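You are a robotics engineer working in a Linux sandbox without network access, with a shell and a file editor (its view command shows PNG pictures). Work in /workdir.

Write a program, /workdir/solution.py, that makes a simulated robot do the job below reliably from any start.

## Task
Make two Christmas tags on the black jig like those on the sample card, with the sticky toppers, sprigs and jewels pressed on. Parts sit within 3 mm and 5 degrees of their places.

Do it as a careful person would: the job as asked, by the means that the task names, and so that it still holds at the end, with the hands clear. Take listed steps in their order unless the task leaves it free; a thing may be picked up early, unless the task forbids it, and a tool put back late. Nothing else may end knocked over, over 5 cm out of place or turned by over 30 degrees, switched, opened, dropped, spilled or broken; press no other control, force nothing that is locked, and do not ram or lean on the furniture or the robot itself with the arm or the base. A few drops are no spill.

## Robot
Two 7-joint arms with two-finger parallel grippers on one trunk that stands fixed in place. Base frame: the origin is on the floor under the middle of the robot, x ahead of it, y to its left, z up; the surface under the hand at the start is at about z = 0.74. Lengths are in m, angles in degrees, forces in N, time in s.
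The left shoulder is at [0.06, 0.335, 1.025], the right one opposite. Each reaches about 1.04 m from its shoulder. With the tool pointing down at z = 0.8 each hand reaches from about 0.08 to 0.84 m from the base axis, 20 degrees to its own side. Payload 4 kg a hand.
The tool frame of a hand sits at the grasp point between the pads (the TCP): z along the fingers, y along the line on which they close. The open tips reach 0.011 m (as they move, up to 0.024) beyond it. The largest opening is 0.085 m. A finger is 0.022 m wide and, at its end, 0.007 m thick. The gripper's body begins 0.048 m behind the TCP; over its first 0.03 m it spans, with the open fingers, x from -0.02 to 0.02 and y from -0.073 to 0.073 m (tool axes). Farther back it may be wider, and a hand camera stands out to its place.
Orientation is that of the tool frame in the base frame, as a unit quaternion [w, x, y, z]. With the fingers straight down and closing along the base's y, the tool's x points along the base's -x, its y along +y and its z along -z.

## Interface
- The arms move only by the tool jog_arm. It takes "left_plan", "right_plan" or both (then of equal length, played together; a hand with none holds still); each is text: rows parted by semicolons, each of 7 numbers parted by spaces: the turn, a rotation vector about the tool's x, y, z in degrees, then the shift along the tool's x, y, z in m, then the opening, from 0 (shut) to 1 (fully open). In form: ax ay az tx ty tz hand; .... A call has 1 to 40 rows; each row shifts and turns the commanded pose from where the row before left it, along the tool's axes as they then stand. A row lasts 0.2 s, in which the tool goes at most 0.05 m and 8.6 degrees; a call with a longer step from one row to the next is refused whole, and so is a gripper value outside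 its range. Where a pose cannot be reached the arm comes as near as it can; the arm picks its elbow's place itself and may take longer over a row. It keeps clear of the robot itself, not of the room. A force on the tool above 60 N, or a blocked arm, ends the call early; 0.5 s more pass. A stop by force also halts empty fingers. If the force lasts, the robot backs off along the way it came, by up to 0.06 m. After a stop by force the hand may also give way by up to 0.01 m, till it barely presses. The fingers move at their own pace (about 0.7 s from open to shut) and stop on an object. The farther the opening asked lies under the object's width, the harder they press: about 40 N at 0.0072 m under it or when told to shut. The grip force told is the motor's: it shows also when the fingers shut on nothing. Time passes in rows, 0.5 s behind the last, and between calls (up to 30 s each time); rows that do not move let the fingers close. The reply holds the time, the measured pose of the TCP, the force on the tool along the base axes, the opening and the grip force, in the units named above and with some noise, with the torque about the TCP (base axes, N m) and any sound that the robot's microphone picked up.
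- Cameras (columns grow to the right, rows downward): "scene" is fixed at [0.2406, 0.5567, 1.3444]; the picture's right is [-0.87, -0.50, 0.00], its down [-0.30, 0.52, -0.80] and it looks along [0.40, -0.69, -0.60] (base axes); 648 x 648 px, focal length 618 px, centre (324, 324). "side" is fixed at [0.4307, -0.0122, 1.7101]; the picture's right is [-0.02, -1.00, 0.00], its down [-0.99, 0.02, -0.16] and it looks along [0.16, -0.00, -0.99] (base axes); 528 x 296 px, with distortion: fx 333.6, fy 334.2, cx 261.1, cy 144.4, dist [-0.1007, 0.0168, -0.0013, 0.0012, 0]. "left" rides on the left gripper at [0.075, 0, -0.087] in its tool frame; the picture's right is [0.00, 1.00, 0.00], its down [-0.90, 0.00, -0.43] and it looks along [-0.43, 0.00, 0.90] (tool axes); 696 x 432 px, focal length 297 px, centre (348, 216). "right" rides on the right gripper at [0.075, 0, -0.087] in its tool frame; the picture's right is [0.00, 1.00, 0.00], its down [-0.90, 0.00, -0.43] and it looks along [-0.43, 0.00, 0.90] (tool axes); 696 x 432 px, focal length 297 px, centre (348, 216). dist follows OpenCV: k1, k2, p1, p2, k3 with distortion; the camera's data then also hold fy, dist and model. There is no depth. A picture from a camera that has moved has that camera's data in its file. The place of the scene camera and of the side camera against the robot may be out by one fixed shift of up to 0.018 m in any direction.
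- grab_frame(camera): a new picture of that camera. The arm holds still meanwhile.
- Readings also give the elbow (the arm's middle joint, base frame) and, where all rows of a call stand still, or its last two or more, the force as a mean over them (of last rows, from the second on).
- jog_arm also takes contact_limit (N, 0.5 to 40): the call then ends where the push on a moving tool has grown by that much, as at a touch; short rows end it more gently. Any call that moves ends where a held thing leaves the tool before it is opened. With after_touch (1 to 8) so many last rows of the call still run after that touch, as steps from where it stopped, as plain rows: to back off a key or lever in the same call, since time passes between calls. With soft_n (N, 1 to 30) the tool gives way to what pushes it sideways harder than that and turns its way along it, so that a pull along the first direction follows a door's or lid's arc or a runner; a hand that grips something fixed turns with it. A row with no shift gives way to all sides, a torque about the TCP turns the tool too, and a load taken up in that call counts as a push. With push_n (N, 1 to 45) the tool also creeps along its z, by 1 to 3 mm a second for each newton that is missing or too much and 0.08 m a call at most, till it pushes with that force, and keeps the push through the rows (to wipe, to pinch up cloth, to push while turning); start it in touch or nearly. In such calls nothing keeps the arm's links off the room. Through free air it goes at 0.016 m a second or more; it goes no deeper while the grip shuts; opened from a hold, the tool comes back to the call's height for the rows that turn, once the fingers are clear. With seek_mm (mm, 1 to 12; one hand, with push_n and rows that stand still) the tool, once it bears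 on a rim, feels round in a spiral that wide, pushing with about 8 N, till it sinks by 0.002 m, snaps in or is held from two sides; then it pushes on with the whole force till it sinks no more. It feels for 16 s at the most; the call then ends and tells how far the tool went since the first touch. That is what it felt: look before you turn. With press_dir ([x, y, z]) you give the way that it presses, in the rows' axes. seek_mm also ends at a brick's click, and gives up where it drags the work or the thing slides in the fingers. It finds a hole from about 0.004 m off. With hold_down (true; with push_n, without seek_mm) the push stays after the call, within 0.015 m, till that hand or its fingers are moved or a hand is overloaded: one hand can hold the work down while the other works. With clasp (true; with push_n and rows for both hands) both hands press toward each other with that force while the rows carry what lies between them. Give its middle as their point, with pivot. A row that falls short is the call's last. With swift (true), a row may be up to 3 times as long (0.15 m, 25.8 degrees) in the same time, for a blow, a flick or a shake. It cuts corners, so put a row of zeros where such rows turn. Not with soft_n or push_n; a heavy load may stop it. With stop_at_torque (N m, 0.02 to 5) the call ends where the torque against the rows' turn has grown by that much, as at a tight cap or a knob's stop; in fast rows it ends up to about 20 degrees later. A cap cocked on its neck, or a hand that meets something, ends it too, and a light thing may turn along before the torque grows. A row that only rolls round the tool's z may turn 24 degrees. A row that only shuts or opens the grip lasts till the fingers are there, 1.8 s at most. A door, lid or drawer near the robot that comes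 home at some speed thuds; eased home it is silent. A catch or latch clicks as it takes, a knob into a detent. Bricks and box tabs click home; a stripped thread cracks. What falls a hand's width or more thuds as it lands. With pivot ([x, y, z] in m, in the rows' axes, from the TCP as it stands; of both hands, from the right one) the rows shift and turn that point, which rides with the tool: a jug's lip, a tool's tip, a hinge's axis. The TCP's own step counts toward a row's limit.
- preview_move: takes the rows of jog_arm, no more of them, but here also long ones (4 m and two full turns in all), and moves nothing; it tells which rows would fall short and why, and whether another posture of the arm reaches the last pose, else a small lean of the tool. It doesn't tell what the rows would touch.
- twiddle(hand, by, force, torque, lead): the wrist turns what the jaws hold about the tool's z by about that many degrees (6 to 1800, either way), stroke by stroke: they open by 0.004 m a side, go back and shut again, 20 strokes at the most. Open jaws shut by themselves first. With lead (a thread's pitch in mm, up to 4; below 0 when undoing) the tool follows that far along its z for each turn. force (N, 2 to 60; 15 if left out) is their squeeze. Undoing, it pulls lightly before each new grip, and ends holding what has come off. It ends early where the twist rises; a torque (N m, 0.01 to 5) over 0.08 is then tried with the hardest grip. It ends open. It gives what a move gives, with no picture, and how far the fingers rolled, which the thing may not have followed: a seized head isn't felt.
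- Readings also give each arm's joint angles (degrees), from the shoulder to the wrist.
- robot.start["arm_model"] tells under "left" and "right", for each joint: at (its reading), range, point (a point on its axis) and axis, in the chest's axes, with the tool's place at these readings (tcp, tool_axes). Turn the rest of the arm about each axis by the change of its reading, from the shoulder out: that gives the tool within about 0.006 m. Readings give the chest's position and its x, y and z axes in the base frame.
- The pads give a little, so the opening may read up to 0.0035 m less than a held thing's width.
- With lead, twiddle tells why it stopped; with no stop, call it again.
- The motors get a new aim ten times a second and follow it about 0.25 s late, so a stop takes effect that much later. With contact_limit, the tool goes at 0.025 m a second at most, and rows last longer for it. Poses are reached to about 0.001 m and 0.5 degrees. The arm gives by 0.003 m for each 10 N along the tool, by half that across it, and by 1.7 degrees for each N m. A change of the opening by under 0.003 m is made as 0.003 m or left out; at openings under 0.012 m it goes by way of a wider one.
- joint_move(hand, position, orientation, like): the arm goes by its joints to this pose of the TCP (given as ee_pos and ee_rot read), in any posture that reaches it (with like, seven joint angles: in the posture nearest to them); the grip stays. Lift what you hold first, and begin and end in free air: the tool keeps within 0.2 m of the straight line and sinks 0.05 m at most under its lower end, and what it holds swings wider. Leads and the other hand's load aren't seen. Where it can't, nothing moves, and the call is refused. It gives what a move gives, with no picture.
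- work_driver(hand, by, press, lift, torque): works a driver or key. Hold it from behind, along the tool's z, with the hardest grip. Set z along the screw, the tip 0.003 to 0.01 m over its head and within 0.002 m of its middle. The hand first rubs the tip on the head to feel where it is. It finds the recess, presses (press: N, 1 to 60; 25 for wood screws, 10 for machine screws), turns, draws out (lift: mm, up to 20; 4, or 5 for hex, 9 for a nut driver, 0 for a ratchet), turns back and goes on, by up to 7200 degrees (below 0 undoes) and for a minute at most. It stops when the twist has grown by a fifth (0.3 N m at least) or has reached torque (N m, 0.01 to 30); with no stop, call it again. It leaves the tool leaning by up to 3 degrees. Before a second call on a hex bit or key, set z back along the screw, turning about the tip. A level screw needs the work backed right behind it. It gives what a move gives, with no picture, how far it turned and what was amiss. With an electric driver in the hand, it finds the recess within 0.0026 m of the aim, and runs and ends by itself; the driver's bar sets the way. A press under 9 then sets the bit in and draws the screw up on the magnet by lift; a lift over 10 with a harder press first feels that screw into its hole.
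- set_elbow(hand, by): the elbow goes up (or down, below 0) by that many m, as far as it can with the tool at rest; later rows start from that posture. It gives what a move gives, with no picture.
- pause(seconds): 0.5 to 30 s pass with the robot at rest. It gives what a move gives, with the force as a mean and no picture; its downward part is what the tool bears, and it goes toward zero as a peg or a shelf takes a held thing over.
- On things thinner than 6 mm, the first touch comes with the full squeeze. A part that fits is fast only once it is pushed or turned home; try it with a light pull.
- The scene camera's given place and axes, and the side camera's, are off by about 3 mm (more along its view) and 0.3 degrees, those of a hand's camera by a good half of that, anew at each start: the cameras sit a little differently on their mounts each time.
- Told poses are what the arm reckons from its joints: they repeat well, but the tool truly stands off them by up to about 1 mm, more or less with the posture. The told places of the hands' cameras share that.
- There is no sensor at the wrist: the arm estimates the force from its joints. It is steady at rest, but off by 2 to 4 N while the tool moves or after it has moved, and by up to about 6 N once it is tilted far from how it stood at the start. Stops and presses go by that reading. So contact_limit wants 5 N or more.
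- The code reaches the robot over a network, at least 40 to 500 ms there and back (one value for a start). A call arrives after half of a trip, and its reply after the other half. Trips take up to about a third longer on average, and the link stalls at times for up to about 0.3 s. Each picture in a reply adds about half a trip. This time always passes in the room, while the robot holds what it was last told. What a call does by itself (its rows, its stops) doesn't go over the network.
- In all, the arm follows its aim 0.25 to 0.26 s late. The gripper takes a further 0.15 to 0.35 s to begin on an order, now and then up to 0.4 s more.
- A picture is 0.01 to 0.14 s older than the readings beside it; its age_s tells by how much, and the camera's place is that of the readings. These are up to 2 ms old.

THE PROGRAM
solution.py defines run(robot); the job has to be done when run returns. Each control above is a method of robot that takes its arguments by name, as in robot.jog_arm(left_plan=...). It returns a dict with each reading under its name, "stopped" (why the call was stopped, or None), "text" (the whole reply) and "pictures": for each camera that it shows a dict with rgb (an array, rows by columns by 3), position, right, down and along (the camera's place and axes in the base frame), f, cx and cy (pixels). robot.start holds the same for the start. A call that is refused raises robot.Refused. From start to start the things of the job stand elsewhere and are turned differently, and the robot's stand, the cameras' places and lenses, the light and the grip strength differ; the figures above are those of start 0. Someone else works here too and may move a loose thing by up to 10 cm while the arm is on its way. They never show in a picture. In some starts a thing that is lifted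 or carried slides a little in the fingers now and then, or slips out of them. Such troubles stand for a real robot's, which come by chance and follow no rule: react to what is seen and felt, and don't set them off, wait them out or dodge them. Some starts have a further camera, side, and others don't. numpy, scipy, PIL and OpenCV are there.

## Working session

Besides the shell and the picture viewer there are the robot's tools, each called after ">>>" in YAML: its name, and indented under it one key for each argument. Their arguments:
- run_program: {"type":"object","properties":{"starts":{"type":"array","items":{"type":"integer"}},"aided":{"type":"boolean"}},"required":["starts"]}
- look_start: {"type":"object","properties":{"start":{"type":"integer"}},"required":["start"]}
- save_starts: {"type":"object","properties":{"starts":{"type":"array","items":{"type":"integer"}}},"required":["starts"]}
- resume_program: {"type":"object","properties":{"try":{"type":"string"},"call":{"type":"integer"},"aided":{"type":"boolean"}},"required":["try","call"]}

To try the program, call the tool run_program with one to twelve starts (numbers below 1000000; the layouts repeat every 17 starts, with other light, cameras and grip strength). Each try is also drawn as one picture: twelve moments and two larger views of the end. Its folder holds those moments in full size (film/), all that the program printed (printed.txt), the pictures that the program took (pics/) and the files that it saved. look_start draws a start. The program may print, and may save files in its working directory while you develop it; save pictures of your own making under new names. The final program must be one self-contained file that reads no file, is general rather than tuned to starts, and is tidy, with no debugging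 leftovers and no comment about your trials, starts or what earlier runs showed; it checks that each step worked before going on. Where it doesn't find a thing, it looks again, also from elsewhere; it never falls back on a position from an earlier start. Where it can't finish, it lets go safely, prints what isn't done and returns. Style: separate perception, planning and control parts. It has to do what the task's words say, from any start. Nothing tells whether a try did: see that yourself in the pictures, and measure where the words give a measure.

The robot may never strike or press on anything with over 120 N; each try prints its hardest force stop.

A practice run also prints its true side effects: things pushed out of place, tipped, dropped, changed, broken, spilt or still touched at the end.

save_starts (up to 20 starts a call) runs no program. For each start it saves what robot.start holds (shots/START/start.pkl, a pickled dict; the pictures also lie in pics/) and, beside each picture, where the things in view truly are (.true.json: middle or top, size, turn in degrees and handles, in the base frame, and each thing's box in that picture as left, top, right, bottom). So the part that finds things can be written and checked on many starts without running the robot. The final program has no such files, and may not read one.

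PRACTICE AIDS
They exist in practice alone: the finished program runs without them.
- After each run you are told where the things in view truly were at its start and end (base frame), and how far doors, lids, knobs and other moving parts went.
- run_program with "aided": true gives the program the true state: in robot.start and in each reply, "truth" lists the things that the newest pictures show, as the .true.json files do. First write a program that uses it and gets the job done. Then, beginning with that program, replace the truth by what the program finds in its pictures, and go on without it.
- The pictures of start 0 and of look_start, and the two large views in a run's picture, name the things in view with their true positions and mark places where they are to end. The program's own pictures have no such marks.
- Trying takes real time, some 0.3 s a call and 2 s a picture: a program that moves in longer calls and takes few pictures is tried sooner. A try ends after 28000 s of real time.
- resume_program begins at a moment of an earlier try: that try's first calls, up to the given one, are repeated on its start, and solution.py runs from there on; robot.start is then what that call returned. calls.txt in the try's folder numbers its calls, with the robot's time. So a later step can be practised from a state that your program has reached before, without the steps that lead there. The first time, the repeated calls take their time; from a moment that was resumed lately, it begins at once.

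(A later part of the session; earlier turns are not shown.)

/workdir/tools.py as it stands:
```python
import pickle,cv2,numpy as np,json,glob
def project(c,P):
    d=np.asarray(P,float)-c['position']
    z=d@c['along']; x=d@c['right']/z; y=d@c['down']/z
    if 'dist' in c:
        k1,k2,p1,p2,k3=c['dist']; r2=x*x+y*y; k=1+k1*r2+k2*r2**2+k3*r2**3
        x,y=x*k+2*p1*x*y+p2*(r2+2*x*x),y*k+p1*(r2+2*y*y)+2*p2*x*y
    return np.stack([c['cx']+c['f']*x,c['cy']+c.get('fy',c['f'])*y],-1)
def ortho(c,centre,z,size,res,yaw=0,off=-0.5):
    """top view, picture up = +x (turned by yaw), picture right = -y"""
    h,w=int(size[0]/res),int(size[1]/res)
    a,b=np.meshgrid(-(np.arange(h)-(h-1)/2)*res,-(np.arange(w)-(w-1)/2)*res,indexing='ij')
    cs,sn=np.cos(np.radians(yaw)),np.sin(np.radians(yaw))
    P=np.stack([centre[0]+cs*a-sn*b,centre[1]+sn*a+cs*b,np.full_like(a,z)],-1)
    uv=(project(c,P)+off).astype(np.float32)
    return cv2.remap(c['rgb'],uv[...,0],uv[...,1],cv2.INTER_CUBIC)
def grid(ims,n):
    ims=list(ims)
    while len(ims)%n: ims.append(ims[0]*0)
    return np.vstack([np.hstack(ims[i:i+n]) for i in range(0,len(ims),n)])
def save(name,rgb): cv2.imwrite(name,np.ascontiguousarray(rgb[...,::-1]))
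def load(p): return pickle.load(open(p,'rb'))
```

```bash
cd /workdir && cat src/d_planning.py src/e_control.py
```

```text
# --------------------------------------------------------------------------------------
# Planning
# --------------------------------------------------------------------------------------

@dataclass(frozen=True)
class Part:
    """A kind of part and how it may be handled."""
    shape: Shape
    step: int       # the leaflet's step in which it is put on
    holds: tuple    # (yaw of the hand, middle of the contact along the pad, allowed shifts of the pad)
    wall: float     # height of the sides that the pads can bear on
    sink: float     # how far the fingertips go under its underside where there is room


def holds(*rows):
    """Holds in degrees and mm, each also with the hand turned half round."""
    return tuple((np.radians(yaw + half), sign * middle * MM, tuple(MM * np.array(shifts)))
                 for yaw, middle, shifts in rows for half, sign in ((0, 1), (180, -1)))


TAG_HOLDS = holds((0, 0, (0, -12, 12, -24, 24)))
TOPPER_HOLDS = holds((0, 10, (0,)))
SPRIG_SHIFTS = (0, -2, 2, -4, 4, -6, 6)
JEWEL_HOLDS = holds(*((yaw, 0, SPRIG_SHIFTS) for yaw in range(-90, 90, 9)))

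TAGS = [Part(RAINBOW_TAG, 2, TAG_HOLDS, 2 * MM, 3 * MM), Part(BURGUNDY_TAG, 2, TAG_HOLDS, 2 * MM, 3 * MM)]

# What goes on each tag, in an order that leaves room for the fingers.
TRIMMINGS = {
    RAINBOW_TAG: [Part(BERRY_SPRIG, 3, holds((90, -2, (0,)), (0, 0, SPRIG_SHIFTS)), 3.8 * MM, 0),
                  Part(FIR_SPRIG, 3, holds((0, 0, SPRIG_SHIFTS)), 3.8 * MM, 0),
                  Part(WHITE_TOPPER, 3, TOPPER_HOLDS, 4.2 * MM, 0),
                  Part(SILVER_JEWEL, 4, JEWEL_HOLDS, Jewel.WALL, 0)],
    BURGUNDY_TAG: [Part(GOLD_TOPPER, 3, TOPPER_HOLDS, 4.2 * MM, 0)] + 3 * [Part(GOLD_JEWEL, 4, JEWEL_HOLDS, Jewel.WALL, 0)],
}

TIP_CLEARANCE = 0.5 * MM
APPROACH_GAP = 3.5 * MM
RELEASE_GAP = 1.8 * MM
DODGE = 0.7 * MM
REACH_MARGIN = MM * np.array([4, 0, 20, 0])
PITCHES = np.radians([0, 4, -4, 8, -8, 11, -11, 14, -14, 17, -17])


@dataclass
class Grip:
    """How a thing is held: the TCP's pose in the thing's frame, the hand's pitch, and the width held."""
    pose: np.ndarray
    pitch: float
    width: float


@dataclass
class Transfer:
    """A grip, the turn that a jewel is taken to have when gripped, and a small offset from
    the part's place that makes room for the fingers."""
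    grip: Grip
    spin: float
    offset: np.ndarray


def tool_axes(yaw, pitch):
    """Fingers down; at yaw 0 they close along y and a pitch leans their tips forward."""
    cos, sin = np.cos(pitch), np.sin(pitch)
    return turn(yaw) @ np.array([[-cos, 0, sin], [0, 1, 0], [-sin, 0, -cos]])


def beyond_reach(side, pose, pitch):
    """The level vector by which pose lies beyond the reach of the left (1) or right (-1) arm."""
    wrist = pose[:3] - WRIST_TO_TCP * tool_axes(pose[3], pitch)[:, 2] - SHOULDER * [1, side, 1]
    out = np.hypot(wrist[0], wrist[1])
    return wrist * [1, 1, 0] * max(1 - np.sqrt(WRIST_REACH ** 2 - wrist[2] ** 2) / out, 0)


def least_pitch(side, pose):
    """The smallest pitch that brings the hand as near to pose as any does."""
    pitches = np.radians([0, 5, -5, 10, -10, 15, -15, 20, -20, 25, -25])
    return min(pitches, key=lambda pitch: np.linalg.norm(beyond_reach(side, pose, pitch)) + 0.08 * abs(pitch))


def bearing(side, point):
    """The direction in which an arm stretches to reach point."""
    return np.arctan2(point[1] - side * SHOULDER[1], point[0] - SHOULDER[0])


def unwound(side, yaw):
    """The yaw on the one turn that this arm's wrist has: mostly to its own side."""
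    return side * (wrap(side * yaw - np.radians(125)) + np.radians(125))


def easy_yaw(side, point):
    """A yaw that looks ahead and keeps the wrist off its stop."""
    return side * max(side * bearing(side, point) + np.radians(12), 0)


def awkwardness(side, tcp):
    """A cost for turning the hand far from ahead, or toward the wrist's stop."""
    past_stop = side * (bearing(side, tcp) - unwound(side, tcp[3]))
    return 0.5 * unwound(side, tcp[3]) ** 2 + 25 * max(past_stop, 0)


def make_grip(part, yaw, middle, shift, pitch, sink):
    """The grip on a part, or None where the pads would not get enough of it."""
    outline = part.shape.outline @ turn(yaw)[:2, :2]
    across = outline[np.abs(outline[:, 0] - middle - shift) < FINGER_HALF_WIDTH, 1]
    slope = np.sin(pitch)
    tip_height = -sink if sink else TIP_CLEARANCE + FINGER_HALF_WIDTH * abs(slope)
    if tip_height - shift * slope > part.wall - 1.3 * MM:
        return None
    tip = np.array([middle + shift, (across.max() + across.min()) / 2, tip_height])
    tcp = tip - tip_reach(np.ptp(across)) * np.array([slope, 0, -np.cos(pitch)])
    return Grip(np.r_[turn(yaw) @ tcp, yaw], pitch, np.ptp(across))


def finger_room(tcp, grip, gap, obstacles):
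    """How far each finger, opened by gap, stays from obstacles (n, 2); below 0 where it meets them."""
    local = (obstacles - tcp[:2]) @ turn(tcp[3])[:2, :2]
    along = np.abs(local[:, :1] - (tip_reach(grip.width) - 3 * MM) * np.sin(grip.pitch)) - FINGER_HALF_WIDTH
    half = (FINGER_THICKNESS + gap) / 2
    across = np.abs(local[:, 1:] * [1, -1] - grip.width / 2 - half) - half
    outside = np.hypot(np.maximum(along, 0), np.maximum(across, 0))
    return np.min(outside + np.minimum(np.maximum(along, across), 0), axis=0, initial=np.inf)


def crowding(tcp, grip, gap, obstacles):
    """A cost for fingers that come near obstacles."""
    return float(np.sum(np.maximum(3.5 - finger_room(tcp, grip, gap, obstacles) / MM, 0) ** 2))


def footprints(things):
    """Points (n, 2) that cover things given as (shape, pose)."""
    return np.vstack([np.empty((0, 2))] + [spread(pose, shape.cover)[0, :, :2] for shape, pose in things])


def pin_footprints(pad):
    rims = np.vstack([circle_edges(pin[:2], pin[2], 0, 12)[:, :3] for pin in PAD_PINS])
    return spread(pad, rims)[0, :, :2]


def reachable_grip(part, side, ends, hold, sink):
    """The most upright grip of this hold with which the arm reaches the part at all of ends."""
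    for pitch in PITCHES:
        grip = make_grip(part, *hold, pitch, sink)
        if grip and not any(beyond_reach(side, compose(end, grip.pose) + REACH_MARGIN, pitch).any() for end in ends):
            return grip
    return None


def plan_transfers(part, side, source, target, near_source, near_target, raised):
    """Ways for an arm to take a part from source to target past obstacles, best first.
    raised tells that the part lies on its pedestal, with room under its edges."""
    near_source, near_target = (points[np.linalg.norm(points - pose[:2], axis=1) < 0.06]
                                for points, pose in ((near_source, source), (near_target, target)))
    plans = []
    for (yaw, middle, shifts), spin in itertools.product(part.holds, range(part.shape.symmetry)):
        spun = source + [0, 0, 0, 2 * np.pi * spin / part.shape.symmetry]
        for shift in shifts:
            grip = reachable_grip(part, side, (spun, target), (yaw, middle, shift), part.sink * raised)
            if grip is None:
                continue
            taking = compose(spun, grip.pose)
            cost = (30 * abs(grip.pitch) + 0.5 * abs(shift) / MM + 2 * (spin != 0) + awkwardness(side, taking)
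                    + crowding(taking, grip, APPROACH_GAP, near_source))
            for dodge in (0, -DODGE, DODGE):
                offset = np.r_[turn(yaw) @ [0, dodge, 0], 0]
                laying = compose(compose(target, offset), grip.pose)
                extra = 2 * (dodge != 0) + awkwardness(side, laying) + crowding(laying, grip, RELEASE_GAP, near_target)
                plans.append((cost + extra, Transfer(grip, spun[3] - source[3], offset)))
    return [plan for _, plan in sorted(plans, key=lambda item: item[0])]


# --------------------------------------------------------------------------------------
# Control
# --------------------------------------------------------------------------------------

class Arm:
    """One arm with its gripper and camera. side is 1 for the left and -1 for the right."""
    ROWS_PER_CALL = 40
    ROW_TURN = np.radians(8)
    CLEAR_HEIGHT = TABLE + 0.085
    TOUCH = 6.0

    def __init__(self, robot, side):
        self.robot, self.side = robot, side
        self.name = "left" if side > 0 else "right"
        self.height_error = 0.0
        self.mount_error = np.zeros(3)
        self.reading = robot.start
        self.aim = self.tool
        self.opening = MAX_OPENING
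        self.held_width = None

    @property
    def tool(self):
        """The measured place and axes of the TCP."""
        w, x, y, z = self.reading[self.name + "_ee_rot"]
        place = np.array(self.reading[self.name + "_ee_pos"]) - self.height_error * UP
        return place, Rotation.from_quat([x, y, z, w]).as_matrix()

    @staticmethod
    def _stance(tool):
        """Pose and pitch for a place and axes."""
        place, axes = tool
        return np.r_[place, np.arctan2(-axes[0, 1], axes[1, 1])], -np.arcsin(axes[2, 0])

    @property
    def pose(self):
        return self._stance(self.tool)[0]

    @property
    def pitch(self):
        return self._stance(self.aim)[1]

    @property
    def width(self):
        return self.reading[self.name + "_grip_width"]

    def _path(self, stops, step):
        """Places and axes, a row apart, from the aim through stops, each a pose and a pitch."""
        path, (pose, pitch) = [], self._stance(self.aim)
        here = np.r_[pose[:3], unwound(self.side, pose[3]), pitch]
        for pose, pitch in stops:
            there = np.r_[pose[:3], unwound(self.side, pose[3]), pitch]
            count = max(np.linalg.norm(there[:3] - here[:3]) / step, np.linalg.norm(there[3:] - here[3:]) / self.ROW_TURN)
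            for point in np.linspace(here, there, int(count) + 2)[1:]:
                path.append((point[:3] - beyond_reach(self.side, point[:4], point[4]), tool_axes(*point[3:])))
            here = there
        return path

    def _plan(self, path):
        rows = []
        for (start, axes), (end, end_axes) in zip([self.aim] + path, path):
            spin = Rotation.from_matrix(axes.T @ end_axes).as_rotvec(degrees=True)
            rows.append(" ".join(f"{value:.6f}" for value in (*spin, *(end - start) @ axes, self.opening / MAX_OPENING)))
        return {self.name + "_plan": ";".join(rows)}

    def _play(self, path, **options):
        """Run a path. Returns whether it ran to its end."""
        for first in range(0, len(path), self.ROWS_PER_CALL):
            piece = path[first:first + self.ROWS_PER_CALL]
            self.reading = self.robot.jog_arm(**self._plan(piece), **options)
            self.aim = piece[-1]
            if self.reading["stopped"] or np.linalg.norm(self.tool[0] - self.aim[0]) > 4 * MM:
                self.aim = self.tool
                return False
        return True

    def move(self, *stops, step=0.03):
        """Go through stops in free air and come to rest."""
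        path = self._path(stops, step)
        arrived = self._play(path + path[-1:])
        if self.held_width is not None and not self.holding():
            raise Trouble("it slipped from the fingers")
        if not arrived:
            raise Trouble(f"the {self.name} arm did not get there ({self.reading['stopped']})")

    def can_reach(self, stops):
        path = self._path(stops, 0.1)
        path = path[::-(len(path) // self.ROWS_PER_CALL + 1)][::-1]
        return "fall short" not in self.robot.preview_move(**self._plan(path))["text"]

    def route(self, pose, pitch, height=CLEAR_HEIGHT):
        """Stops that lead up to height, across, and down to pose."""
        here, own_pitch = self._stance(self.aim)
        stops = [(np.r_[here[:2], height, here[3]], own_pitch)] if here[2] < height - 1 * MM else []
        if pose[2] < height:
            stops.append((np.r_[pose[:2], height, pose[3]], pitch))
        return stops + [(pose, pitch)]

    def travel(self, pose, opening=None):
        """Take the empty hand to pose, as upright as its reach allows."""
        self.rise_to(self.CLEAR_HEIGHT)
        self.opening = self.opening if opening is None else opening
        self.move(*self.route(pose, least_pitch(self.side, pose)))

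    def rise_to(self, z, step=0.015):
        pose, pitch = self._stance(self.aim)
        if pose[2] < z - 1 * MM:
            self.move((np.r_[pose[:2], z, pose[3]], pitch), step=step)

    def settle(self, pose, tolerance=0.4 * MM):
        """Nudge the aim till the measured pose is at pose."""
        for _ in range(3):
            error = pose - self.pose
            if np.abs(error[:3]).max() < tolerance and abs(wrap(error[3])) < np.radians(0.6):
                return
            aim, pitch = self._stance(self.aim)
            self.move((aim + np.r_[error[:3], wrap(error[3])], pitch), step=0.004)

    def feel_down(self, z, step=1 * MM, force=TOUCH):
        """Lower the TCP toward z. Returns whether something stopped it."""
        aim, pitch = self._stance(self.aim)
        return not self._play(self._path([(aim + [0, 0, z - self.pose[2], 0], pitch)], step), contact_limit=force)

    def push(self, force, rows):
        """Bear down for some rows, then draw back. Returns the force and the TCP's height reached."""
        self.reading = self.robot.jog_arm(**self._plan([self.aim] * rows), push_n=force)
        reached, z = self.reading[self.name + "_wrist_force"][2], self.pose[2]
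        self.aim = (self.tool[0] - reached * ARM_GIVE * UP, self.aim[1])
        self._play(self._path([(self._stance(self.aim)[0] + [0, 0, 0.025, 0], self.pitch)], 0.008))
        self.aim = self.tool
        return reached, z

    def set_opening(self, opening):
        self.opening = float(np.clip(opening, 0, MAX_OPENING))
        self._play([self.aim])

    def grasp(self, width):
        """Close on a thing of this width. Returns whether such a thing is held."""
        self.set_opening(width - SQUEEZE)
        self.held_width = self.width
        return abs(self.width - width) < 3 * MM and self.holding()

    def holding(self):
        return self.width > self.opening + 1 * MM and self.reading[self.name + "_grip_force"] > 4

    def release(self, gap=RELEASE_GAP):
        if self.held_width is not None:
            opening, self.held_width = self.held_width + 2 * gap, None
            self.set_opening(opening)

    def look(self):
        picture = dict(self.robot.grab_frame(camera=self.name)["pictures"][self.name])
        picture["position"] = np.array(picture["position"]) - self.height_error * UP
        return View(picture, self.tool, self.width, self.mount_error)

    def look_from(self, pose):
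        self.travel(pose, MAX_OPENING)
        return self.look()

    def set_height(self, error):
        """Take in that the arm's heights read this much too high."""
        self.height_error += error
        self.aim = (self.aim[0] - error * UP, self.aim[1])

    @property
    def parking(self):
        return np.array([0.42, 0.38 * self.side, 1.0, np.radians(40) * self.side])

    def park(self):
        if apart(self.pose, self.parking) > 0.02:
            self.travel(self.parking)

    def unfold(self):
        """Go to the parking place in the elbow-out posture that unwound() counts on."""
        axes = tool_axes(self.parking[3], 0)
        x, y, z, w = Rotation.from_matrix(axes).as_quat()
        try:
            self.reading = self.robot.joint_move(hand=self.name, position=self.parking[:3].tolist(),
                                                 orientation=[w, x, y, z], like=ELBOW_OUT)
            self.aim = self.tool
        except self.robot.Refused:
            self.park()
```

```bash
cd /workdir && cat src/f_job.py dev.py dv.py
```

```text
# --------------------------------------------------------------------------------------
# The job
# --------------------------------------------------------------------------------------

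PRESS_FORCE = 18.0
TRIES = 6
BENCH_DEPTH = 0.26  # beyond the jig's middle stand the leaflets
SEARCH_SPOTS = [(0.04, 0.19), (0.1, 0.27), (-0.04, 0.27), (0.04, 0.08), (-0.08, 0.12), (0.04, -0.05), (0.04, -0.19)]
SAMPLE_TAGS = {RAINBOW_TAG: [0.006, 0.043, CARD_TOP, 0], BURGUNDY_TAG: [0.006, -0.043, CARD_TOP, 0]}
LEVELS = TABLE + np.array([PEDESTAL_TOP, 11 * MM, 0])
LOOSE_SHAPES = list(dict.fromkeys(part.shape for part in TAGS + sum(TRIMMINGS.values(), [])))


@dataclass(eq=False)
class Task:
    """One part to put in its place: a tag on its pad, or a trimming on its tag."""
    part: Part
    base: "Task"        # the task of the tag under it; None for a tag
    place: np.ndarray   # in the frame of the tag, or of the jig
    pose: np.ndarray = None
    done: bool = False

    def __str__(self):
        return self.part.shape.name + (f" on the {self.base}" if self.base else "")


class Job:
    def __init__(self, robot):
        self.robot = robot
        self.arms = {side: Arm(robot, side) for side in (1, -1)}
        self.jig = self.card = None
        self.tasks = []
        self.board_yaw = {1: 0.0, -1: 0.0}
        self.last_held_at = None

    def arm(self, side):
        """The arm of this side, with the other one out of its way."""
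        self.arms[-side].park()
        return self.arms[side]

    def side_of(self, point):
        return 1 if point[1] > self.jig[1] else -1

    def target(self, task):
        return compose(task.base.pose if task.base else self.jig, task.place)

    # ---- Getting to know the bench ----

    def find_fixture(self, shape, spots):
        """Look down on spots in turn till the shape is seen."""
        for x, y in spots:
            arm = self.arm(1 if y > 0 else -1)
            view = arm.look_from(np.array([x, y, TABLE + 0.22, easy_yaw(arm.side, (x, y))]))
            found = search(shape, view, np.array([x + 0.05, y, TABLE, 0]), 0.22, np.radians(32))
            if found and found[0][1] > SURE:
                return found[0][0]
        raise Trouble(f"the {shape.name} was not found")

    def calibrate(self, arm):
        """Learn the arm's height error by touching a pad, and its camera's place from views of
        the jig with the hand turned different ways."""
        pad = compose(self.jig, [0, arm.side * PAD_OFFSET, PAD_TOP + tip_reach(0), 0])
        arm.travel(pad + [0, 0, 0.025, 0], 0)
        if not arm.feel_down(pad[2] - 0.02, step=4 * MM):
            raise Trouble("the jig was not felt")
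        arm.rise_to(arm.pose[2] + 3 * MM)
        if not arm.feel_down(arm.pose[2] - 6 * MM):
            raise Trouble("the jig was not felt")
        arm.set_height(arm.pose[2] - pad[2])

        rows, places, yaws = [], [], []
        for yaw in np.radians([0, 180, 90, 135, 45]):
            view = arm.look_from(self.jig + [0, 0, 0.125, arm.side * yaw])
            pose = refine(JIG, [view], track(JIG, view, self.jig, reach=12 * MM, swing=np.radians(3))[0], free_height=True)
            if JIG.quality(view, pose) > SURE:
                rows.append(np.c_[-view.tool[1], np.eye(3)[:, :2]])
                places.append(pose[:3] - TABLE * UP)
                yaws.append(pose[3])
            if len(rows) == 2:
                solution = np.linalg.lstsq(np.vstack(rows), np.concatenate(places), rcond=None)[0]
                arm.mount_error = solution[:3]
                self.jig = np.r_[solution[3:], TABLE, np.mean(yaws)]
                return
        raise Trouble("the jig was not seen clearly")

    def read_sample(self, tag):
        """Add the tasks for one tag, with the places that its trimmings have on the sample."""
        kinds = TRIMMINGS[tag.shape]
        guess = compose(self.card, SAMPLE_TAGS[tag.shape])
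        arm, views = self.arm(self.side_of(guess)), []
        for yaw, dy in [(180, 0), (0, 0), (180, 0.04), (0, 0.04), (0, -0.04), (180, -0.04)]:
            views.append(arm.look_from(np.r_[guess[:2] + [0, dy], TABLE + 0.09, np.radians(yaw)]))
            if len(views) < 2:
                continue
            poses = agreed_poses(tag.shape, views, guess, 0.02, 1)
            if not poses:
                continue
            found = {part.shape: agreed_poses(part.shape, views, poses[0] + [0, 0, tag.shape.height, 0], 0.05,
                                              kinds.count(part)) for part in dict.fromkeys(kinds)}
            if all(found.values()):
                pad = np.array([0, np.sign(relative(self.card, poses[0])[1]) * PAD_OFFSET, PAD_TOP, 0])
                base = Task(tag, None, pad)
                self.tasks += [base] + [Task(part, base, relative(poses[0], found[part.shape].pop())) for part in kinds]
                return
        raise Trouble(f"the sample of the {tag.shape.name} could not be read")

    def prepare(self):
        for arm in self.arms.values():
            arm.unfold()
        self.jig = self.find_fixture(JIG, [(0.55, -0.02), (0.5, 0.15), (0.5, -0.2), (0.65, 0.1), (0.4, -0.05)])
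        spots = self.jig[:2] + [(0.08, 0), (0.08, 0.08), (0.08, -0.08), (0, 0.2), (0, -0.2)]
        self.card = self.find_fixture(SAMPLE_CARD, spots)
        for tag in TAGS[::-1]:
            self.calibrate(self.arm(self.side_of(compose(self.card, SAMPLE_TAGS[tag.shape]))))
            self.read_sample(tag)

    # ---- Finding a loose part ----

    def is_free(self, shape, view, pose):
        """Whether a sighting is of a loose part: on the bench, not of the sample, and not laid already."""
        if relative(self.jig, pose)[0] > BENCH_DEPTH or lies_on(self.card, along_sight(view, shape, pose, TABLE + CARD_TOP)):
            return False
        laid = [task.pose for task in self.tasks if task.part.shape is shape and task.pose is not None]
        return all(apart(along_sight(view, shape, pose, other[2]), other) > 6 * MM for other in laid)

    def sightings(self, shape, side):
        """Yield (arm, view, pose) wherever the shape seems to lie, looking from more and more places."""
        spots = [compose(self.jig, [x, side * y, 0, 0]) for x, y in SEARCH_SPOTS]
        if self.last_held_at is not None:
            spots.insert(0, self.last_held_at)
        for spot in spots:
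            arm = self.arm(side if abs(spot[1] - self.jig[1]) < 0.06 else self.side_of(spot))
            view = arm.look_from(np.r_[spot[:2], TABLE + 0.15, arm.side * np.pi / 2])
            tried = []
            for levels, yaw_range in ((LEVELS[:1], np.radians(24)), (LEVELS, np.pi)):
                found = [item for z in levels
                         for item in search(shape, view, np.r_[spot[:2], z, self.board_yaw[side]], 0.2, yaw_range, 6)]
                for pose, quality in sorted(found, key=lambda item: -item[1]):
                    level = along_sight(view, shape, pose, TABLE)
                    if quality > LIKELY and self.is_free(shape, view, pose) and all(apart(level, p) > 5 * MM for p in tried):
                        tried.append(level)
                        yield arm, view, pose

    def plan(self, arm, task, source, neighbours):
        """The best transfer that the arm can make, or None."""
        target, raised = self.target(task), abs(source[2] - LEVELS[0]) < 1 * MM
        laid = [(other.part.shape, other.pose) for other in self.tasks if other.base and other.pose is not None]
        fixed = np.vstack([footprints(laid)] + [pin_footprints(compose(self.jig, [0, y, 0, 0])) for y in (-PAD_OFFSET, PAD_OFFSET)])
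        refused = []
        for plan in plan_transfers(task.part, arm.side, source, target, np.vstack([fixed, neighbours]), fixed, raised):
            ends = [compose(end, plan.grip.pose) for end in (source + [0, 0, 0, plan.spin], target)]
            yaws = np.array([end[3] for end in ends])
            if any(np.abs(wrap(yaws - other)).max() < np.radians(10) for other in refused):
                continue
            if arm.can_reach([(end + [0, 0, z, 0], plan.grip.pitch) for end in ends for z in (0.02, 0, 0.02)]):
                return plan
            refused.append(yaws)
            if len(refused) > 12:
                break
        return None

    def approach(self, arm, task, view, guess):
        """Hover over a sighting and look again. Returns the part's pose and a plan, or None."""
        shape = task.part.shape
        neighbours = footprints((other, pose) for other in LOOSE_SHAPES
                                for pose, quality in search(other, view, np.r_[guess[:2], LEVELS[0], guess[3]], 0.09)
                                if quality > SURE and apart(pose, guess) > shape.radius / 2 + 6 * MM)
        plan = self.plan(arm, task, guess, neighbours)
        if plan is None:
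            return None
        self.hover(arm, plan, guess)
        close = arm.look()
        found = [item for z in LEVELS for item in search(shape, close, along_sight(view, shape, guess, z), 12 * MM, np.radians(8), 1)]
        if not found:
            return None
        pose = triangulate(shape, [(view, guess), (close, max(found, key=lambda item: item[1])[0])])
        if (shape.quality(close, pose) < SURE or shape.quality(view, pose) < LIKELY
                or not TABLE - 4 * MM < pose[2] < LEVELS[0] + 9 * MM or not self.is_free(shape, close, pose)):
            return None
        if abs(pose[2] - LEVELS[0]) < 2 * MM:
            pose = refine(shape, [close], along_sight(close, shape, pose, LEVELS[0]), 0.4 * MM)
        if abs(pose[2] - guess[2]) > 1 * MM or pose[2] != LEVELS[0]:
            plan = self.plan(arm, task, pose, neighbours)
        return plan and (pose, plan)

    def hover(self, arm, plan, pose):
        """Bring the opened fingers over a part, clear of anything on a pedestal."""
        tcp = compose(np.r_[pose[:2], LEVELS[0] + 0.02, pose[3] + plan.spin], plan.grip.pose)
        if apart(tcp, arm.pose) > 5 * MM or abs(wrap(tcp[3] - arm.pose[3])) > np.radians(10):
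            arm.rise_to(arm.CLEAR_HEIGHT)
            arm.opening = min(plan.grip.width + 2 * APPROACH_GAP, MAX_OPENING)
            arm.move(*arm.route(tcp, plan.grip.pitch))
        else:
            arm.move((tcp, plan.grip.pitch))

    # ---- Handling a part ----

    def take(self, task):
        """Find the part and grip it. Returns the arm and the plan, with the grip as it came to be."""
        shape, side = task.part.shape, self.side_of(self.target(task))
        for arm, view, guess in self.sightings(shape, side):
            found = self.approach(arm, task, view, guess)
            if found:
                break
        else:
            raise Trouble("it was not found within reach")
        pose, plan = found
        if shape.symmetry == 1 and pose[2] == LEVELS[0]:
            self.board_yaw[side] = pose[3]
        self.hover(arm, plan, pose)
        pose = pose + [0, 0, 0, plan.spin]
        self.last_held_at = pose
        tcp = compose(pose, plan.grip.pose)
        arm.settle(np.r_[tcp[:2], arm.pose[2], tcp[3]], 0.8 * MM)
        if pose[2] == LEVELS[0]:
            if arm.feel_down(tcp[2], step=4 * MM) and arm.pose[2] > tcp[2] + 1.5 * MM:
                raise Trouble("the fingers met something on the way down")
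            arm.settle(tcp, 0.6 * MM)
        else:
            lengthening = tip_reach(plan.grip.width) - tip_reach(arm.width)
            arm.feel_down(tcp[2] + 3 * MM, step=4 * MM)
            if arm.feel_down(tcp[2] - 4 * MM):
                if arm.pose[2] > tcp[2] + 2.5 * MM:
                    raise Trouble("the fingers met something on the way down")
                tcp[2] = arm.pose[2] + lengthening + TIP_CLEARANCE
                pose[2] = tcp[2] - plan.grip.pose[2]
            arm.settle(tcp, 0.3 * MM)
        if not arm.grasp(plan.grip.width):
            raise Trouble("the fingers did not close on it")
        plan.grip.pose = relative(pose, arm.pose)
        return arm, plan

    def sight_in_hand(self, arm, shape, grip):
        """Look at the held part and correct the grip for how it lies between the fingers."""
        view = arm.look()
        expected = compose(arm.pose, inverse(grip.pose))
        pose, quality = track(shape, view, expected, reach=9 * MM, swing=np.radians(15))
        if quality < LIKELY:
            raise Trouble("it was not seen between the fingers")
        grip.pose = relative(pose, arm.pose)

    def lay(self, arm, task, plan):
        """Carry the held part to its place, line it up by sight and set it down."""
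        shape, grip = task.part.shape, plan.grip
        target = compose(self.target(task), plan.offset)
        carry = LEVELS[0] + 0.016 + grip.pose[2]
        try:
            arm.move(*arm.route(compose(target, grip.pose) + [0, 0, 0.011, 0], grip.pitch, carry), step=0.02)
            self.sight_in_hand(arm, shape, grip)
            for dx, dy in MM * np.array([(0, 0), (0, 1), (0, -1), (1, 0), (-1, 0)]):
                aim = target + np.r_[turn(target[3] + grip.pose[3]) @ [dx, dy, 0], 0]
                arm.settle(compose(aim, grip.pose) + [0, 0, 8 * MM, 0])
                tcp = compose(aim, grip.pose)
                arm.feel_down(tcp[2] + 3 * MM, step=2 * MM)
                if arm.pose[2] < tcp[2] + 4 * MM and task.base:
                    self.sight_in_hand(arm, shape, grip)
                    tcp = compose(aim, grip.pose)
                    arm.settle(tcp + [0, 0, 3 * MM, 0])
                arm.feel_down(tcp[2] - 3 * MM)
                if not arm.holding():
                    raise Trouble("it slipped from the fingers")
                if arm.pose[2] < tcp[2] + (2.5 if task.base else 1.5) * MM:
                    break
                arm.rise_to(tcp[2] + 8 * MM)
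            else:
                raise Trouble("it would not go down in its place")
        finally:
            self.last_held_at = arm.pose
        arm.release()

    def inspect(self, arm, task):
        """Look at the task's place. Sets the poses of the tag and the part; returns whether it is there."""
        target = self.target(task)
        for dy, yaw in ((0, 0), (0.03, 0), (0, np.pi / 2), (0, np.pi)):
            tag = task.base or task
            middle = (self.target(tag) + target) / 2
            view = arm.look_from(np.r_[middle[:2] + [0.03 * np.cos(yaw), dy], TABLE + 0.085, arm.side * yaw])
            pose, quality = track(tag.part.shape, view, self.target(tag), reach=3 * MM, swing=np.radians(3))
            if quality < SURE:
                continue
            if task.base:
                tag.pose = pose
                pose, quality = track(task.part.shape, view, self.target(task))
            if quality > SURE:
                error = relative(self.target(task), pose)
                if np.hypot(*error[:2]) < PLACE_TOLERANCE and abs(error[3]) < TURN_TOLERANCE:
                    task.pose = pose
                    return True
        return False

    def press(self, arm, task):
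        """Press a trimming down with the shut fingertips."""
        shape = task.part.shape
        tcp = compose(task.pose, np.r_[shape.cover.mean(axis=0)[:2], shape.height + tip_reach(0), 0])
        tcp[3] = easy_yaw(arm.side, tcp)
        arm.travel(tcp + [0, 0, 6 * MM, 0], 0)
        if not arm.feel_down(tcp[2] - 3 * MM, step=2 * MM):
            raise Trouble("it was not felt in its place")
        force, z = arm.push(PRESS_FORCE, rows=10)
        if force < 0.6 * PRESS_FORCE or abs(z - tcp[2]) > 2.5 * MM:
            raise Trouble("it could not be pressed flat")

    def let_go(self):
        """Set down what a hand holds, open it and lift it clear."""
        for arm in self.arms.values():
            if arm.held_width is not None and arm.holding():
                arm.feel_down(TABLE + tip_reach(arm.width), step=2 * MM)
            arm.release(APPROACH_GAP)
            arm.rise_to(arm.CLEAR_HEIGHT)

    def carry_out(self, task):
        self.last_held_at = None
        for _ in range(TRIES):
            try:
                if task.pose is None:
                    arm, plan = self.take(task)
                    self.lay(arm, task, plan)
                    if not self.inspect(arm, task):
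                        raise Trouble("it is not in its place")
                if task.base:
                    self.press(self.arm(self.side_of(task.pose)), task)
                task.done = True
                return
            except (Trouble, self.robot.Refused) as trouble:
                print(f"{task}: {trouble}")
                self.let_go()

    def run(self):
        try:
            self.prepare()
            for task in sorted(self.tasks, key=lambda task: task.part.step):
                if task.base is None or task.base.done:
                    self.carry_out(task)
        except (Trouble, self.robot.Refused) as trouble:
            print(f"Stopped: {trouble}")
        self.let_go()
        for arm in self.arms.values():
            arm.park()
        missing = [str(task) for task in self.tasks if not task.done]
        print("Not done: " + ", ".join(missing) if missing or not self.tasks else "Both tags are made.")


def run(robot):
    Job(robot).run()


# ======== development logging (not part of the final program) ========
import pickle, time as _time
def _f(p): return None if p is None else '(%.1f %.1f %.1f %.1f)' % (*(np.array(p[:3]) * 1e3), np.degrees(wrap(p[3])))
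_STATE = {'n': 0, 'truth': None, 'tag': ''}
_NAMES = {'berry sprig': 'berry', 'fir sprig': 'fir sprig', 'white topper': 'white joy', 'gold topper': 'gold joy', 'silver jewel': 'silver jewel', 'gold jewel': 'gold jewel', 'rainbow tag': 'thick rainbow', 'burgundy tag': 'thick burgundy'}
def _truth(shape, pose):
    c = [t for t in _STATE['truth'] or [] if _NAMES.get(shape.name, '#') in t['name']]
    if not c: return ''
    t = min(c, key=lambda t: apart(t['centre'], pose))
    return 'TRUE %s z0 %s yaw %s tilt %s' % (t['centre'][:2], t['foot_top_z'][0], t['yaw'] + 90, t['tilt'])
class _Robot:
    def __init__(s, r): s._r = r; s.start = r.start; s.Refused = r.Refused
    def __getattr__(s, k):
        f = getattr(s._r, k)
        def g(**a):
            r = f(**a)
            _STATE['calls'] = _STATE.get('calls', 0) + (k != 'preview_move')
            h = 'left' if 'left_plan' in a or a.get('hand') == 'left' else 'right'
            if k in ('jog_arm', 'joint_move'):
                rows = a.get(h + '_plan', '').split(';')
                with open('log.txt', 'a') as o: print(_STATE['calls'], r['clock'], h, len(rows), {x: y for x, y in a.items() if 'plan' not in x and k == 'jog_arm'}, r[h + '_ee_pos'], 'F', r[h + '_wrist_force'], 'w', r[h + '_grip_width'], r[h + '_grip_force'], 'j', r[h + '_joint angles'], (r['stopped'] or '')[:90], file=o)
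            if k == 'grab_frame': _STATE['truth'] = r.get('truth')
            elif k == 'preview_move':
                if 'fall short' in r['text']: print('      preview:', r['text'][:260].replace('\n', ' '))
            elif r.get('stopped') and 'as much as was asked' not in r['stopped']: print('      STOP t=%s' % r['clock'], r['stopped'])
            return r
        return g
def _wrap(cls, name, after):
    f = getattr(cls, name)
    def g(self, *a, **k):
        r = f(self, *a, **k); after(self, r, *a, **k); return r
    setattr(cls, name, g)
_look = Arm.look
def _look2(self):
    picture = dict(self.robot.grab_frame(camera=self.name)["pictures"][self.name])
    picture["position"] = np.array(picture["position"]) - self.height_error * UP
    import inspect as _i
    who = [f.function for f in _i.stack()[1:3] if f.function not in ('look_from',)][0]
    _STATE['n'] += 1
    small = dict(picture); small['rgb'] = cv2.imencode('.png', picture['rgb'])[1]
    pickle.dump(dict(picture=small, tool=self.tool, width=self.width, mount=self.mount_error, truth=_STATE['truth'], who=who, task=_STATE['tag'], side=self.side), open('v%03d_%s.pkl' % (_STATE['n'], who), 'wb'))
    return View(picture, self.tool, self.width, self.mount_error)
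Arm.look = _look2
_wrap(Job, 'find_fixture', lambda s, r, sh, sp: print(sh.name, _f(r)))
_wrap(Job, 'calibrate', lambda s, r, a: print('calib', a.name, 'h %.1f' % (a.height_error * 1e3), 'mount', (a.mount_error * 1e3).round(1), 'jig', _f(s.jig), 't', a.reading['clock']))
_wrap(Job, 'read_sample', lambda s, r, t: print('sample v%d' % _STATE['n'], [(str(k.part.shape.name), _f(k.place)) for k in s.tasks if (k.base or k).part is t]))
_wrap(Job, 'approach', lambda s, r, a, t, v, g: print('   approach v%d' % _STATE['n'], _f(g), '->', r and (_f(r[0]), 'grip', _f(r[1].grip.pose), 'pitch %.0f spin %.0f' % (np.degrees(r[1].grip.pitch), np.degrees(r[1].spin)), 'off', _f(r[1].offset)), _truth(t.part.shape, g)))
_wrap(Arm, 'grasp', lambda s, r, w: print('   grasp', r, 'want %.1f got %.1f force %s' % (w * 1e3, s.width * 1e3, s.reading[s.name + '_grip_force']), 'at', _f(s.pose), 'j', s.reading[s.name + '_joint angles']))
_wrap(Arm, 'push', lambda s, r, *a, **k: print('   push %.1f N z %.1f' % (r[0], r[1] * 1e3)))
_wrap(Arm, 'release', lambda s, r, *a, **k: None)
_track, _tri = track, triangulate
def track(shape, view, guess, **k):
    p, q = _track(shape, view, guess, **k)
    print('      track v%d' % _STATE['n'], shape.name, 'rel', _f(relative(guess, p)), 'abs', _f(p), 'q %.2f' % q, _truth(shape, p))
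    return p, q
def triangulate(shape, s):
    p = _tri(shape, s); print('      tri', _f(p), 'q', ['%.2f' % shape.quality(v, p) for v, _ in s]); return p
_feel = Arm.feel_down
def _feel2(self, z, **k):
    r = _feel(self, z, **k)
    if r: print('      touch at %.1f (to %.1f)' % (self.pose[2] * 1e3, z * 1e3), _f(self.pose), self.reading[self.name + '_wrist_force'])
    return r
Arm.feel_down = _feel2
_co = Job.carry_out
def _co2(self, task):
    _STATE['tag'] = str(task); print('==', task, _f(self.target(task)), 't', max(a.reading['clock'] for a in self.arms.values()), 'cpu %.0f' % _time.process_time()); _co(self, task)
Job.carry_out = _co2
def run(robot):
    job = Job(_Robot(robot)); job.run()
    pickle.dump([(str(t), t.place, t.pose) for t in job.tasks], open('tasks.pkl', 'wb'))
import sys,glob,pickle; sys.path.insert(0,'/workdir')
from main import *
import tools as T
def raw(run,n):
    f=glob.glob(f'/workdir/runs/{run}*/v{n:03d}_*.pkl')[0] if isinstance(n,int) else n
    d=pickle.load(open(f,'rb')); d['picture']['rgb']=cv2.imdecode(d['picture']['rgb'],1); return d
def view(run,n,mount=None):
    d=raw(run,n); v=View(d['picture'],d['tool'],d['width'],d['mount'] if mount is None else mount); v.d=d; return v
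def fmt(p): return '(%.1f %.1f %.1f %.1f)'%(*(np.array(p[:3])*1e3),np.degrees(p[3]))
def gam(im,g=0.7): return (255*(np.clip(im,0,255)/255)**g).astype(np.uint8)
def crop(v,c,z,r=0.02,n=300):
    t=np.linspace(r,-r,n); x,y=np.meshgrid(c[0]+t,c[1]+t,indexing='ij')
    rgb,seen=v.read(np.dstack([x,y,np.full_like(x,z)])); rgb=gam(rgb); rgb[~seen]//=2; return np.ascontiguousarray(rgb)
def show(ims,n,name='tmp/m.png'): T.save('/workdir/'+name,T.grid(ims,n))
```

```bash
cd /workdir && ls runs runs/008_start0 | head -120 | tr '\n' ' '; cat tools.py | head -70; cat runs/008_start0/printed.txt | head -60
```

```text
runs: 002_start0 003_start0 004_start11 005_start11 006_start11 007_start0 008_start0  runs/008_start0: calls.txt film film.png log.txt pics printed.txt solution.py tasks.pkl v001_find_fixture.pkl v002_find_fixture.pkl v003_calibrate.pkl v004_calibrate.pkl v005_read_sample.pkl v006_read_sample.pkl v007_calibrate.pkl v008_calibrate.pkl v009_read_sample.pkl v010_read_sample.pkl v011_read_sample.pkl v012_read_sample.pkl v013_sightings.pkl v014_approach.pkl v015_sight_in_hand.pkl v016_inspect.pkl v017_sightings.pkl v018_approach.pkl v019_sight_in_hand.pkl v020_inspect.pkl v021_sightings.pkl v022_approach.pkl v023_sight_in_hand.pkl v024_sight_in_hand.pkl v025_inspect.pkl v026_sightings.pkl v027_approach.pkl v028_sight_in_hand.pkl v029_sight_in_hand.pkl v030_inspect.pkl v031_sightings.pkl v032_approach.pkl v033_sightings.pkl v034_approach.pkl v035_sight_in_hand.pkl v036_sight_in_hand.pkl v037_inspect.pkl v038_sightings.pkl v039_approach.pkl v040_sight_in_hand.pkl v041_sight_in_hand.pkl v042_inspect.pkl v043_sightings.pkl v044_approach.pkl v045_approach.pkl v046_sight_in_hand.pkl v047_sight_in_hand.pkl v048_inspect.pkl v049_sightings.pkl v050_approach.pkl v051_sight_in_hand.pkl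 v052_sight_in_hand.pkl v053_inspect.pkl v054_sightings.pkl v055_approach.pkl v056_sight_in_hand.pkl v057_sight_in_hand.pkl v058_inspect.pkl v059_sightings.pkl v060_approach.pkl v061_sight_in_hand.pkl v062_sightings.pkl v063_approach.pkl v064_sightings.pkl v065_approach.pkl v066_sightings.pkl v067_approach.pkl v068_sight_in_hand.pkl v069_sightings.pkl v070_approach.pkl v071_approach.pkl v072_approach.pkl v073_approach.pkl v074_approach.pkl v075_approach.pkl v076_sightings.pkl v077_approach.pkl v078_approach.pkl v079_approach.pkl v080_approach.pkl v081_approach.pkl v082_approach.pkl v083_approach.pkl v084_sightings.pkl v085_approach.pkl v086_approach.pkl v087_approach.pkl v088_approach.pkl v089_approach.pkl v090_approach.pkl v091_sightings.pkl v092_approach.pkl v093_sightings.pkl v094_approach.pkl v095_approach.pkl v096_approach.pkl v097_approach.pkl v098_approach.pkl v099_approach.pkl v100_sightings.pkl v101_approach.pkl v102_approach.pkl import pickle,cv2,numpy as np,json,glob
def project(c,P):
    d=np.asarray(P,float)-c['position']
    z=d@c['along']; x=d@c['right']/z; y=d@c['down']/z
    if 'dist' in c:
        k1,k2,p1,p2,k3=c['dist']; r2=x*x+y*y; k=1+k1*r2+k2*r2**2+k3*r2**3
        x,y=x*k+2*p1*x*y+p2*(r2+2*x*x),y*k+p1*(r2+2*y*y)+2*p2*x*y
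    return np.stack([c['cx']+c['f']*x,c['cy']+c.get('fy',c['f'])*y],-1)
def ortho(c,centre,z,size,res,yaw=0,off=-0.5):
    """top view, picture up = +x (turned by yaw), picture right = -y"""
    h,w=int(size[0]/res),int(size[1]/res)
    a,b=np.meshgrid(-(np.arange(h)-(h-1)/2)*res,-(np.arange(w)-(w-1)/2)*res,indexing='ij')
    cs,sn=np.cos(np.radians(yaw)),np.sin(np.radians(yaw))
    P=np.stack([centre[0]+cs*a-sn*b,centre[1]+sn*a+cs*b,np.full_like(a,z)],-1)
    uv=(project(c,P)+off).astype(np.float32)
    return cv2.remap(c['rgb'],uv[...,0],uv[...,1],cv2.INTER_CUBIC)
def grid(ims,n):
    ims=list(ims)
    while len(ims)%n: ims.append(ims[0]*0)
    return np.vstack([np.hstack(ims[i:i+n]) for i in range(0,len(ims),n)])
def save(name,rgb): cv2.imwrite(name,np.ascontiguousarray(rgb[...,::-1]))
def load(p): return pickle.load(open(p,'rb'))
jig (575.2 -22.7 740.0 -0.1)
sample card (736.4 -23.0 740.0 0.1)
      touch at 779.1 (to 760.0) (577.0 -66.9 779.1 -0.2) [1.2, -2.2, 0.1]
      touch at 779.3 (to 775.8) (576.9 -66.9 779.3 -0.2) [1.0, -2.1, 0.0]
      track v3 jig rel (0.7 0.1 0.0 0.1) abs (575.9 -22.6 740.0 -0.1) q 0.91 
      track v4 jig rel (-1.3 -4.5 0.0 0.1) abs (573.8 -27.2 740.0 -0.1) q 0.97 
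calib right h -0.7 mount [ 0.8 -2.3  0.6] jig (574.9 -24.9 740.0 -0.1) t 32.1
sample v6 [('burgundy tag', '(0.0 -43.0 16.0 0.0)'), ('gold topper', '(-4.2 0.3 2.0 -1.2)'), ('gold jewel', '(31.0 14.2 2.0 0.0)'), ('gold jewel', '(-28.9 -17.3 2.0 0.0)'), ('gold jewel', '(-40.9 6.1 2.0 0.0)')]
      touch at 779.7 (to 760.0) (574.5 18.1 779.7 -0.0) [-2.6, -2.3, 1.8]
      touch at 779.6 (to 776.9) (574.4 17.9 779.6 -0.0) [-2.6, -0.1, 0.9]
      track v7 jig rel (1.5 -0.9 0.0 0.3) abs (576.5 -25.8 740.0 0.2) q 0.59 
      track v8 jig rel (-0.6 1.7 0.0 -0.1) abs (574.4 -23.2 740.0 -0.2) q 0.67 
calib left h -0.4 mount [-0.5  1.3  4.1] jig (575.1 -24.5 740.0 0.1) t 67.5
sample v12 [('rainbow tag', '(0.0 43.0 16.0 0.0)'), ('berry sprig', '(-40.9 8.3 2.0 -0.0)'), ('fir sprig', '(30.6 3.2 2.0 7.8)'), ('white topper', '(-4.3 -0.1 2.0 -0.2)'), ('silver jewel', '(32.0 -7.1 2.0 0.0)')]
== burgundy tag (575.2 -67.5 756.0 0.1) t 95.7 cpu 19
      tri (695.4 -262.1 760.9 -8.2) q ['0.99', '0.93']
   approach v14 (694.9 -261.7 762.0 -8.3) -> ('(694.8 -262.1 762.0 -8.1)', 'grip', '(0.0 0.0 16.4 0.0)', 'pitch 0 spin 0', 'off', '(0.0 0.0 0.0 0.0)') TRUE [0.695, -0.262] z0 0.762 yaw -8.0 tilt 0
   grasp True want 58.0 got 58.1 force 19.3 at (694.6 -262.6 779.1 -8.1) j [-6.2, 63.4, -31.2, 58.4, 31.1, 65.5, 148.9]
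      track v15 burgundy tag rel (0.0 -1.0 0.0 -0.0) abs (574.9 -68.3 767.7 -0.2) q 0.84 TRUE [0.575, -0.068] z0 0.768 yaw 0.0 tilt 0
      touch at 773.0 (to 770.1) (575.3 -67.4 773.0 0.3) [2.2, -2.5, 3.1]
      track v16 burgundy tag rel (0.3 -0.2 0.0 -0.0) abs (575.5 -67.8 756.0 0.1) q 0.95 TRUE [0.576, -0.067] z0 0.756 yaw 0.0 tilt 0
== rainbow tag (575.0 18.5 756.0 0.1) t 140.6 cpu 25
      tri (721.9 192.0 762.5 -1.0) q ['0.88', '0.98']
   approach v18 (721.8 192.5 762.0 -1.0) -> ('(722.3 191.9 762.0 -1.0)', 'grip', '(0.0 0.0 16.4 0.0)', 'pitch 0 spin 0', 'off', '(0.0 0.0 0.0 0.0)') TRUE [0.722, 0.191] z0 0.762 yaw -1.0 tilt 0
   grasp True want 58.0 got 57.5 force 19.0 at (721.6 192.3 777.8 -0.8) j [1.7, 68.8, -31.9, 45.2, 31.1, 72.0, 156.0]
      track v19 rainbow tag rel (-1.1 0.3 0.0 0.2) abs (575.0 18.9 767.3 0.2) q 0.96 TRUE [0.575, 0.018] z0 0.767 yaw 0.0 tilt 0
      track v20 rainbow tag rel (1.0 0.1 0.0 -0.1) abs (576.1 18.6 756.0 0.0) q 0.98 TRUE [0.575, 0.018] z0 0.756 yaw 0.0 tilt 0
== gold topper on the burgundy tag (571.3 -67.4 758.0 -1.1) t 180.4 cpu 31
      tri (551.1 -207.7 761.5 -9.3) q ['0.82', '0.78']
   approach v22 (551.3 -207.6 762.0 -9.3) -> ('(550.8 -207.7 762.0 -9.3)', 'grip', '(10.0 -4.0 23.0 0.0)', 'pitch 0 spin 0', 'off', '(0.0 0.0 0.0 0.0)') TRUE [0.552, -0.208] z0 0.762 yaw -8.0 tilt 0
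   grasp True want 39.5 got 40.8 force 23.3 at (560.0 -212.7 785.0 -9.8) j [-7.1, 50.8, -34.7, 90.7, 35.3, 49.8, 129.2]
      track v23 gold topper rel (-0.4 0.2 0.0 -0.1) abs (571.3 -66.7 769.7 -1.3) q 0.66 TRUE [0.572, -0.067] z0 0.769 yaw 0.0 tilt 0
      track v24 gold topper rel (0.3 -0.1 0.0 0.0) abs (571.3 -67.8 760.4 -0.8) q 0.67 TRUE [0.572, -0.068] z0 0.761 yaw 0.0 tilt 0
      track v25 burgundy tag rel (0.3 -0.4 0.0 -0.1) abs (575.5 -67.9 756.0 0.0) q 0.94 TRUE [0.576, -0.067] z0 0.756 yaw 0.0 tilt 0
      track v25 gold topper rel (1.0 0.8 0.0 0.0) abs (572.3 -66.7 758.0 -1.2) q 0.83 TRUE [0.573, -0.067] z0 0.758 yaw 0.0 tilt 0
gold topper on the burgundy tag: it was not felt in its place
gold topper on the burgundy tag: it was not felt in its place
gold topper on the burgundy tag: it was not felt in its place
gold topper on the burgundy tag: it was not felt in its place
      touch at 786.9 (to 784.4) (574.7 -65.0 786.9 -0.3) [1.1, -2.6, 1.9]
   push 18.9 N z 786.7
== berry sprig on the rainbow tag (535.2 26.9 758.0 -0.0) t 250.4 cpu 38
      tri (700.6 120.3 760.5 -1.0) q ['0.89', '0.85']
   approach v27 (700.1 120.2 762.0 -1.0) -> ('(700.5 119.3 762.0 -1.1)', 'grip', '(-0.0 -2.0 24.6 90.0)', 'pitch 0 spin 0', 'off', '(0.0 0.0 0.0 0.0)') TRUE [0.7, 0.119] z0 0.762 yaw -1.0 tilt 0
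   grasp True want 15.2 got 15.1 force 20.9 at (700.3 117.1 786.9 88.9) j [13.1, 65.2, -15.2, 46.5, 14.5, 69.2, 66.4]
      track v28 berry sprig rel (-0.1 0.4 0.0 0.4) abs (534.1 27.1 770.2 0.3) q 0.57 TRUE [0.534, 0.027] z0 0.771 yaw 0.0 tilt 0
      track v29 berry sprig rel (0.3 -0.1 0.0 0.0) abs (535.6 26.9 760.4 -0.2) q 0.55 TRUE [0.535, 0.027] z0 0.76 yaw -1.0 tilt 0
      touch at 782.5 (to 779.9) (534.4 24.6 782.5 89.4) [-1.0, -1.2, 0.4]
      track v30 rainbow tag rel (1.1 0.4 0.0 0.3) abs (576.1 18.9 756.0 0.4) q 0.98 TRUE [0.575, 0.019] z0 0.756 yaw 0.0 tilt 0
      track v30 berry sprig rel (-0.1 -0.1 0.0 -0.2) abs (535.0 26.8 758.0 0.2) q 0.92 TRUE [0.534, 0.027] z0 0.758 yaw 0.0 tilt 0
berry sprig on the rainbow tag: it was not felt in its place
berry sprig on the rainbow tag: it was not felt in its place
      touch at 786.9 (to 784.0) (535.1 26.0 786.9 0.2) [-1.3, -1.9, 2.1]
   push 17.9 N z 786.5
== fir sprig on the rainbow tag (606.7 22.3 758.0 8.3) t 315.5 cpu 45
      tri (751.9 119.5 767.1 -1.3) q ['0.71', '0.67']
   approach v32 (755.0 120.3 762.0 -1.1) -> ('(751.9 119.5 767.1 -1.3)', 'grip', '(-1.6 0.0 24.5 0.0)', 'pitch 4 spin 0', 'off', '(0.0 0.0 0.0 0.0)') TRUE [0.755, 0.119] z0 0.762 yaw -1.0 tilt 0
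   grasp False want 32.8 got 28.4 force 0.2 at (750.5 119.0 791.7 -1.0) j [10.4, 72.6, -31.2, 32.2, 31.8, 76.0, 154.0]
fir sprig on the rainbow tag: the fingers did not close on it
      tri (755.5 119.4 762.0 -1.2) q ['0.77', '0.83']
```

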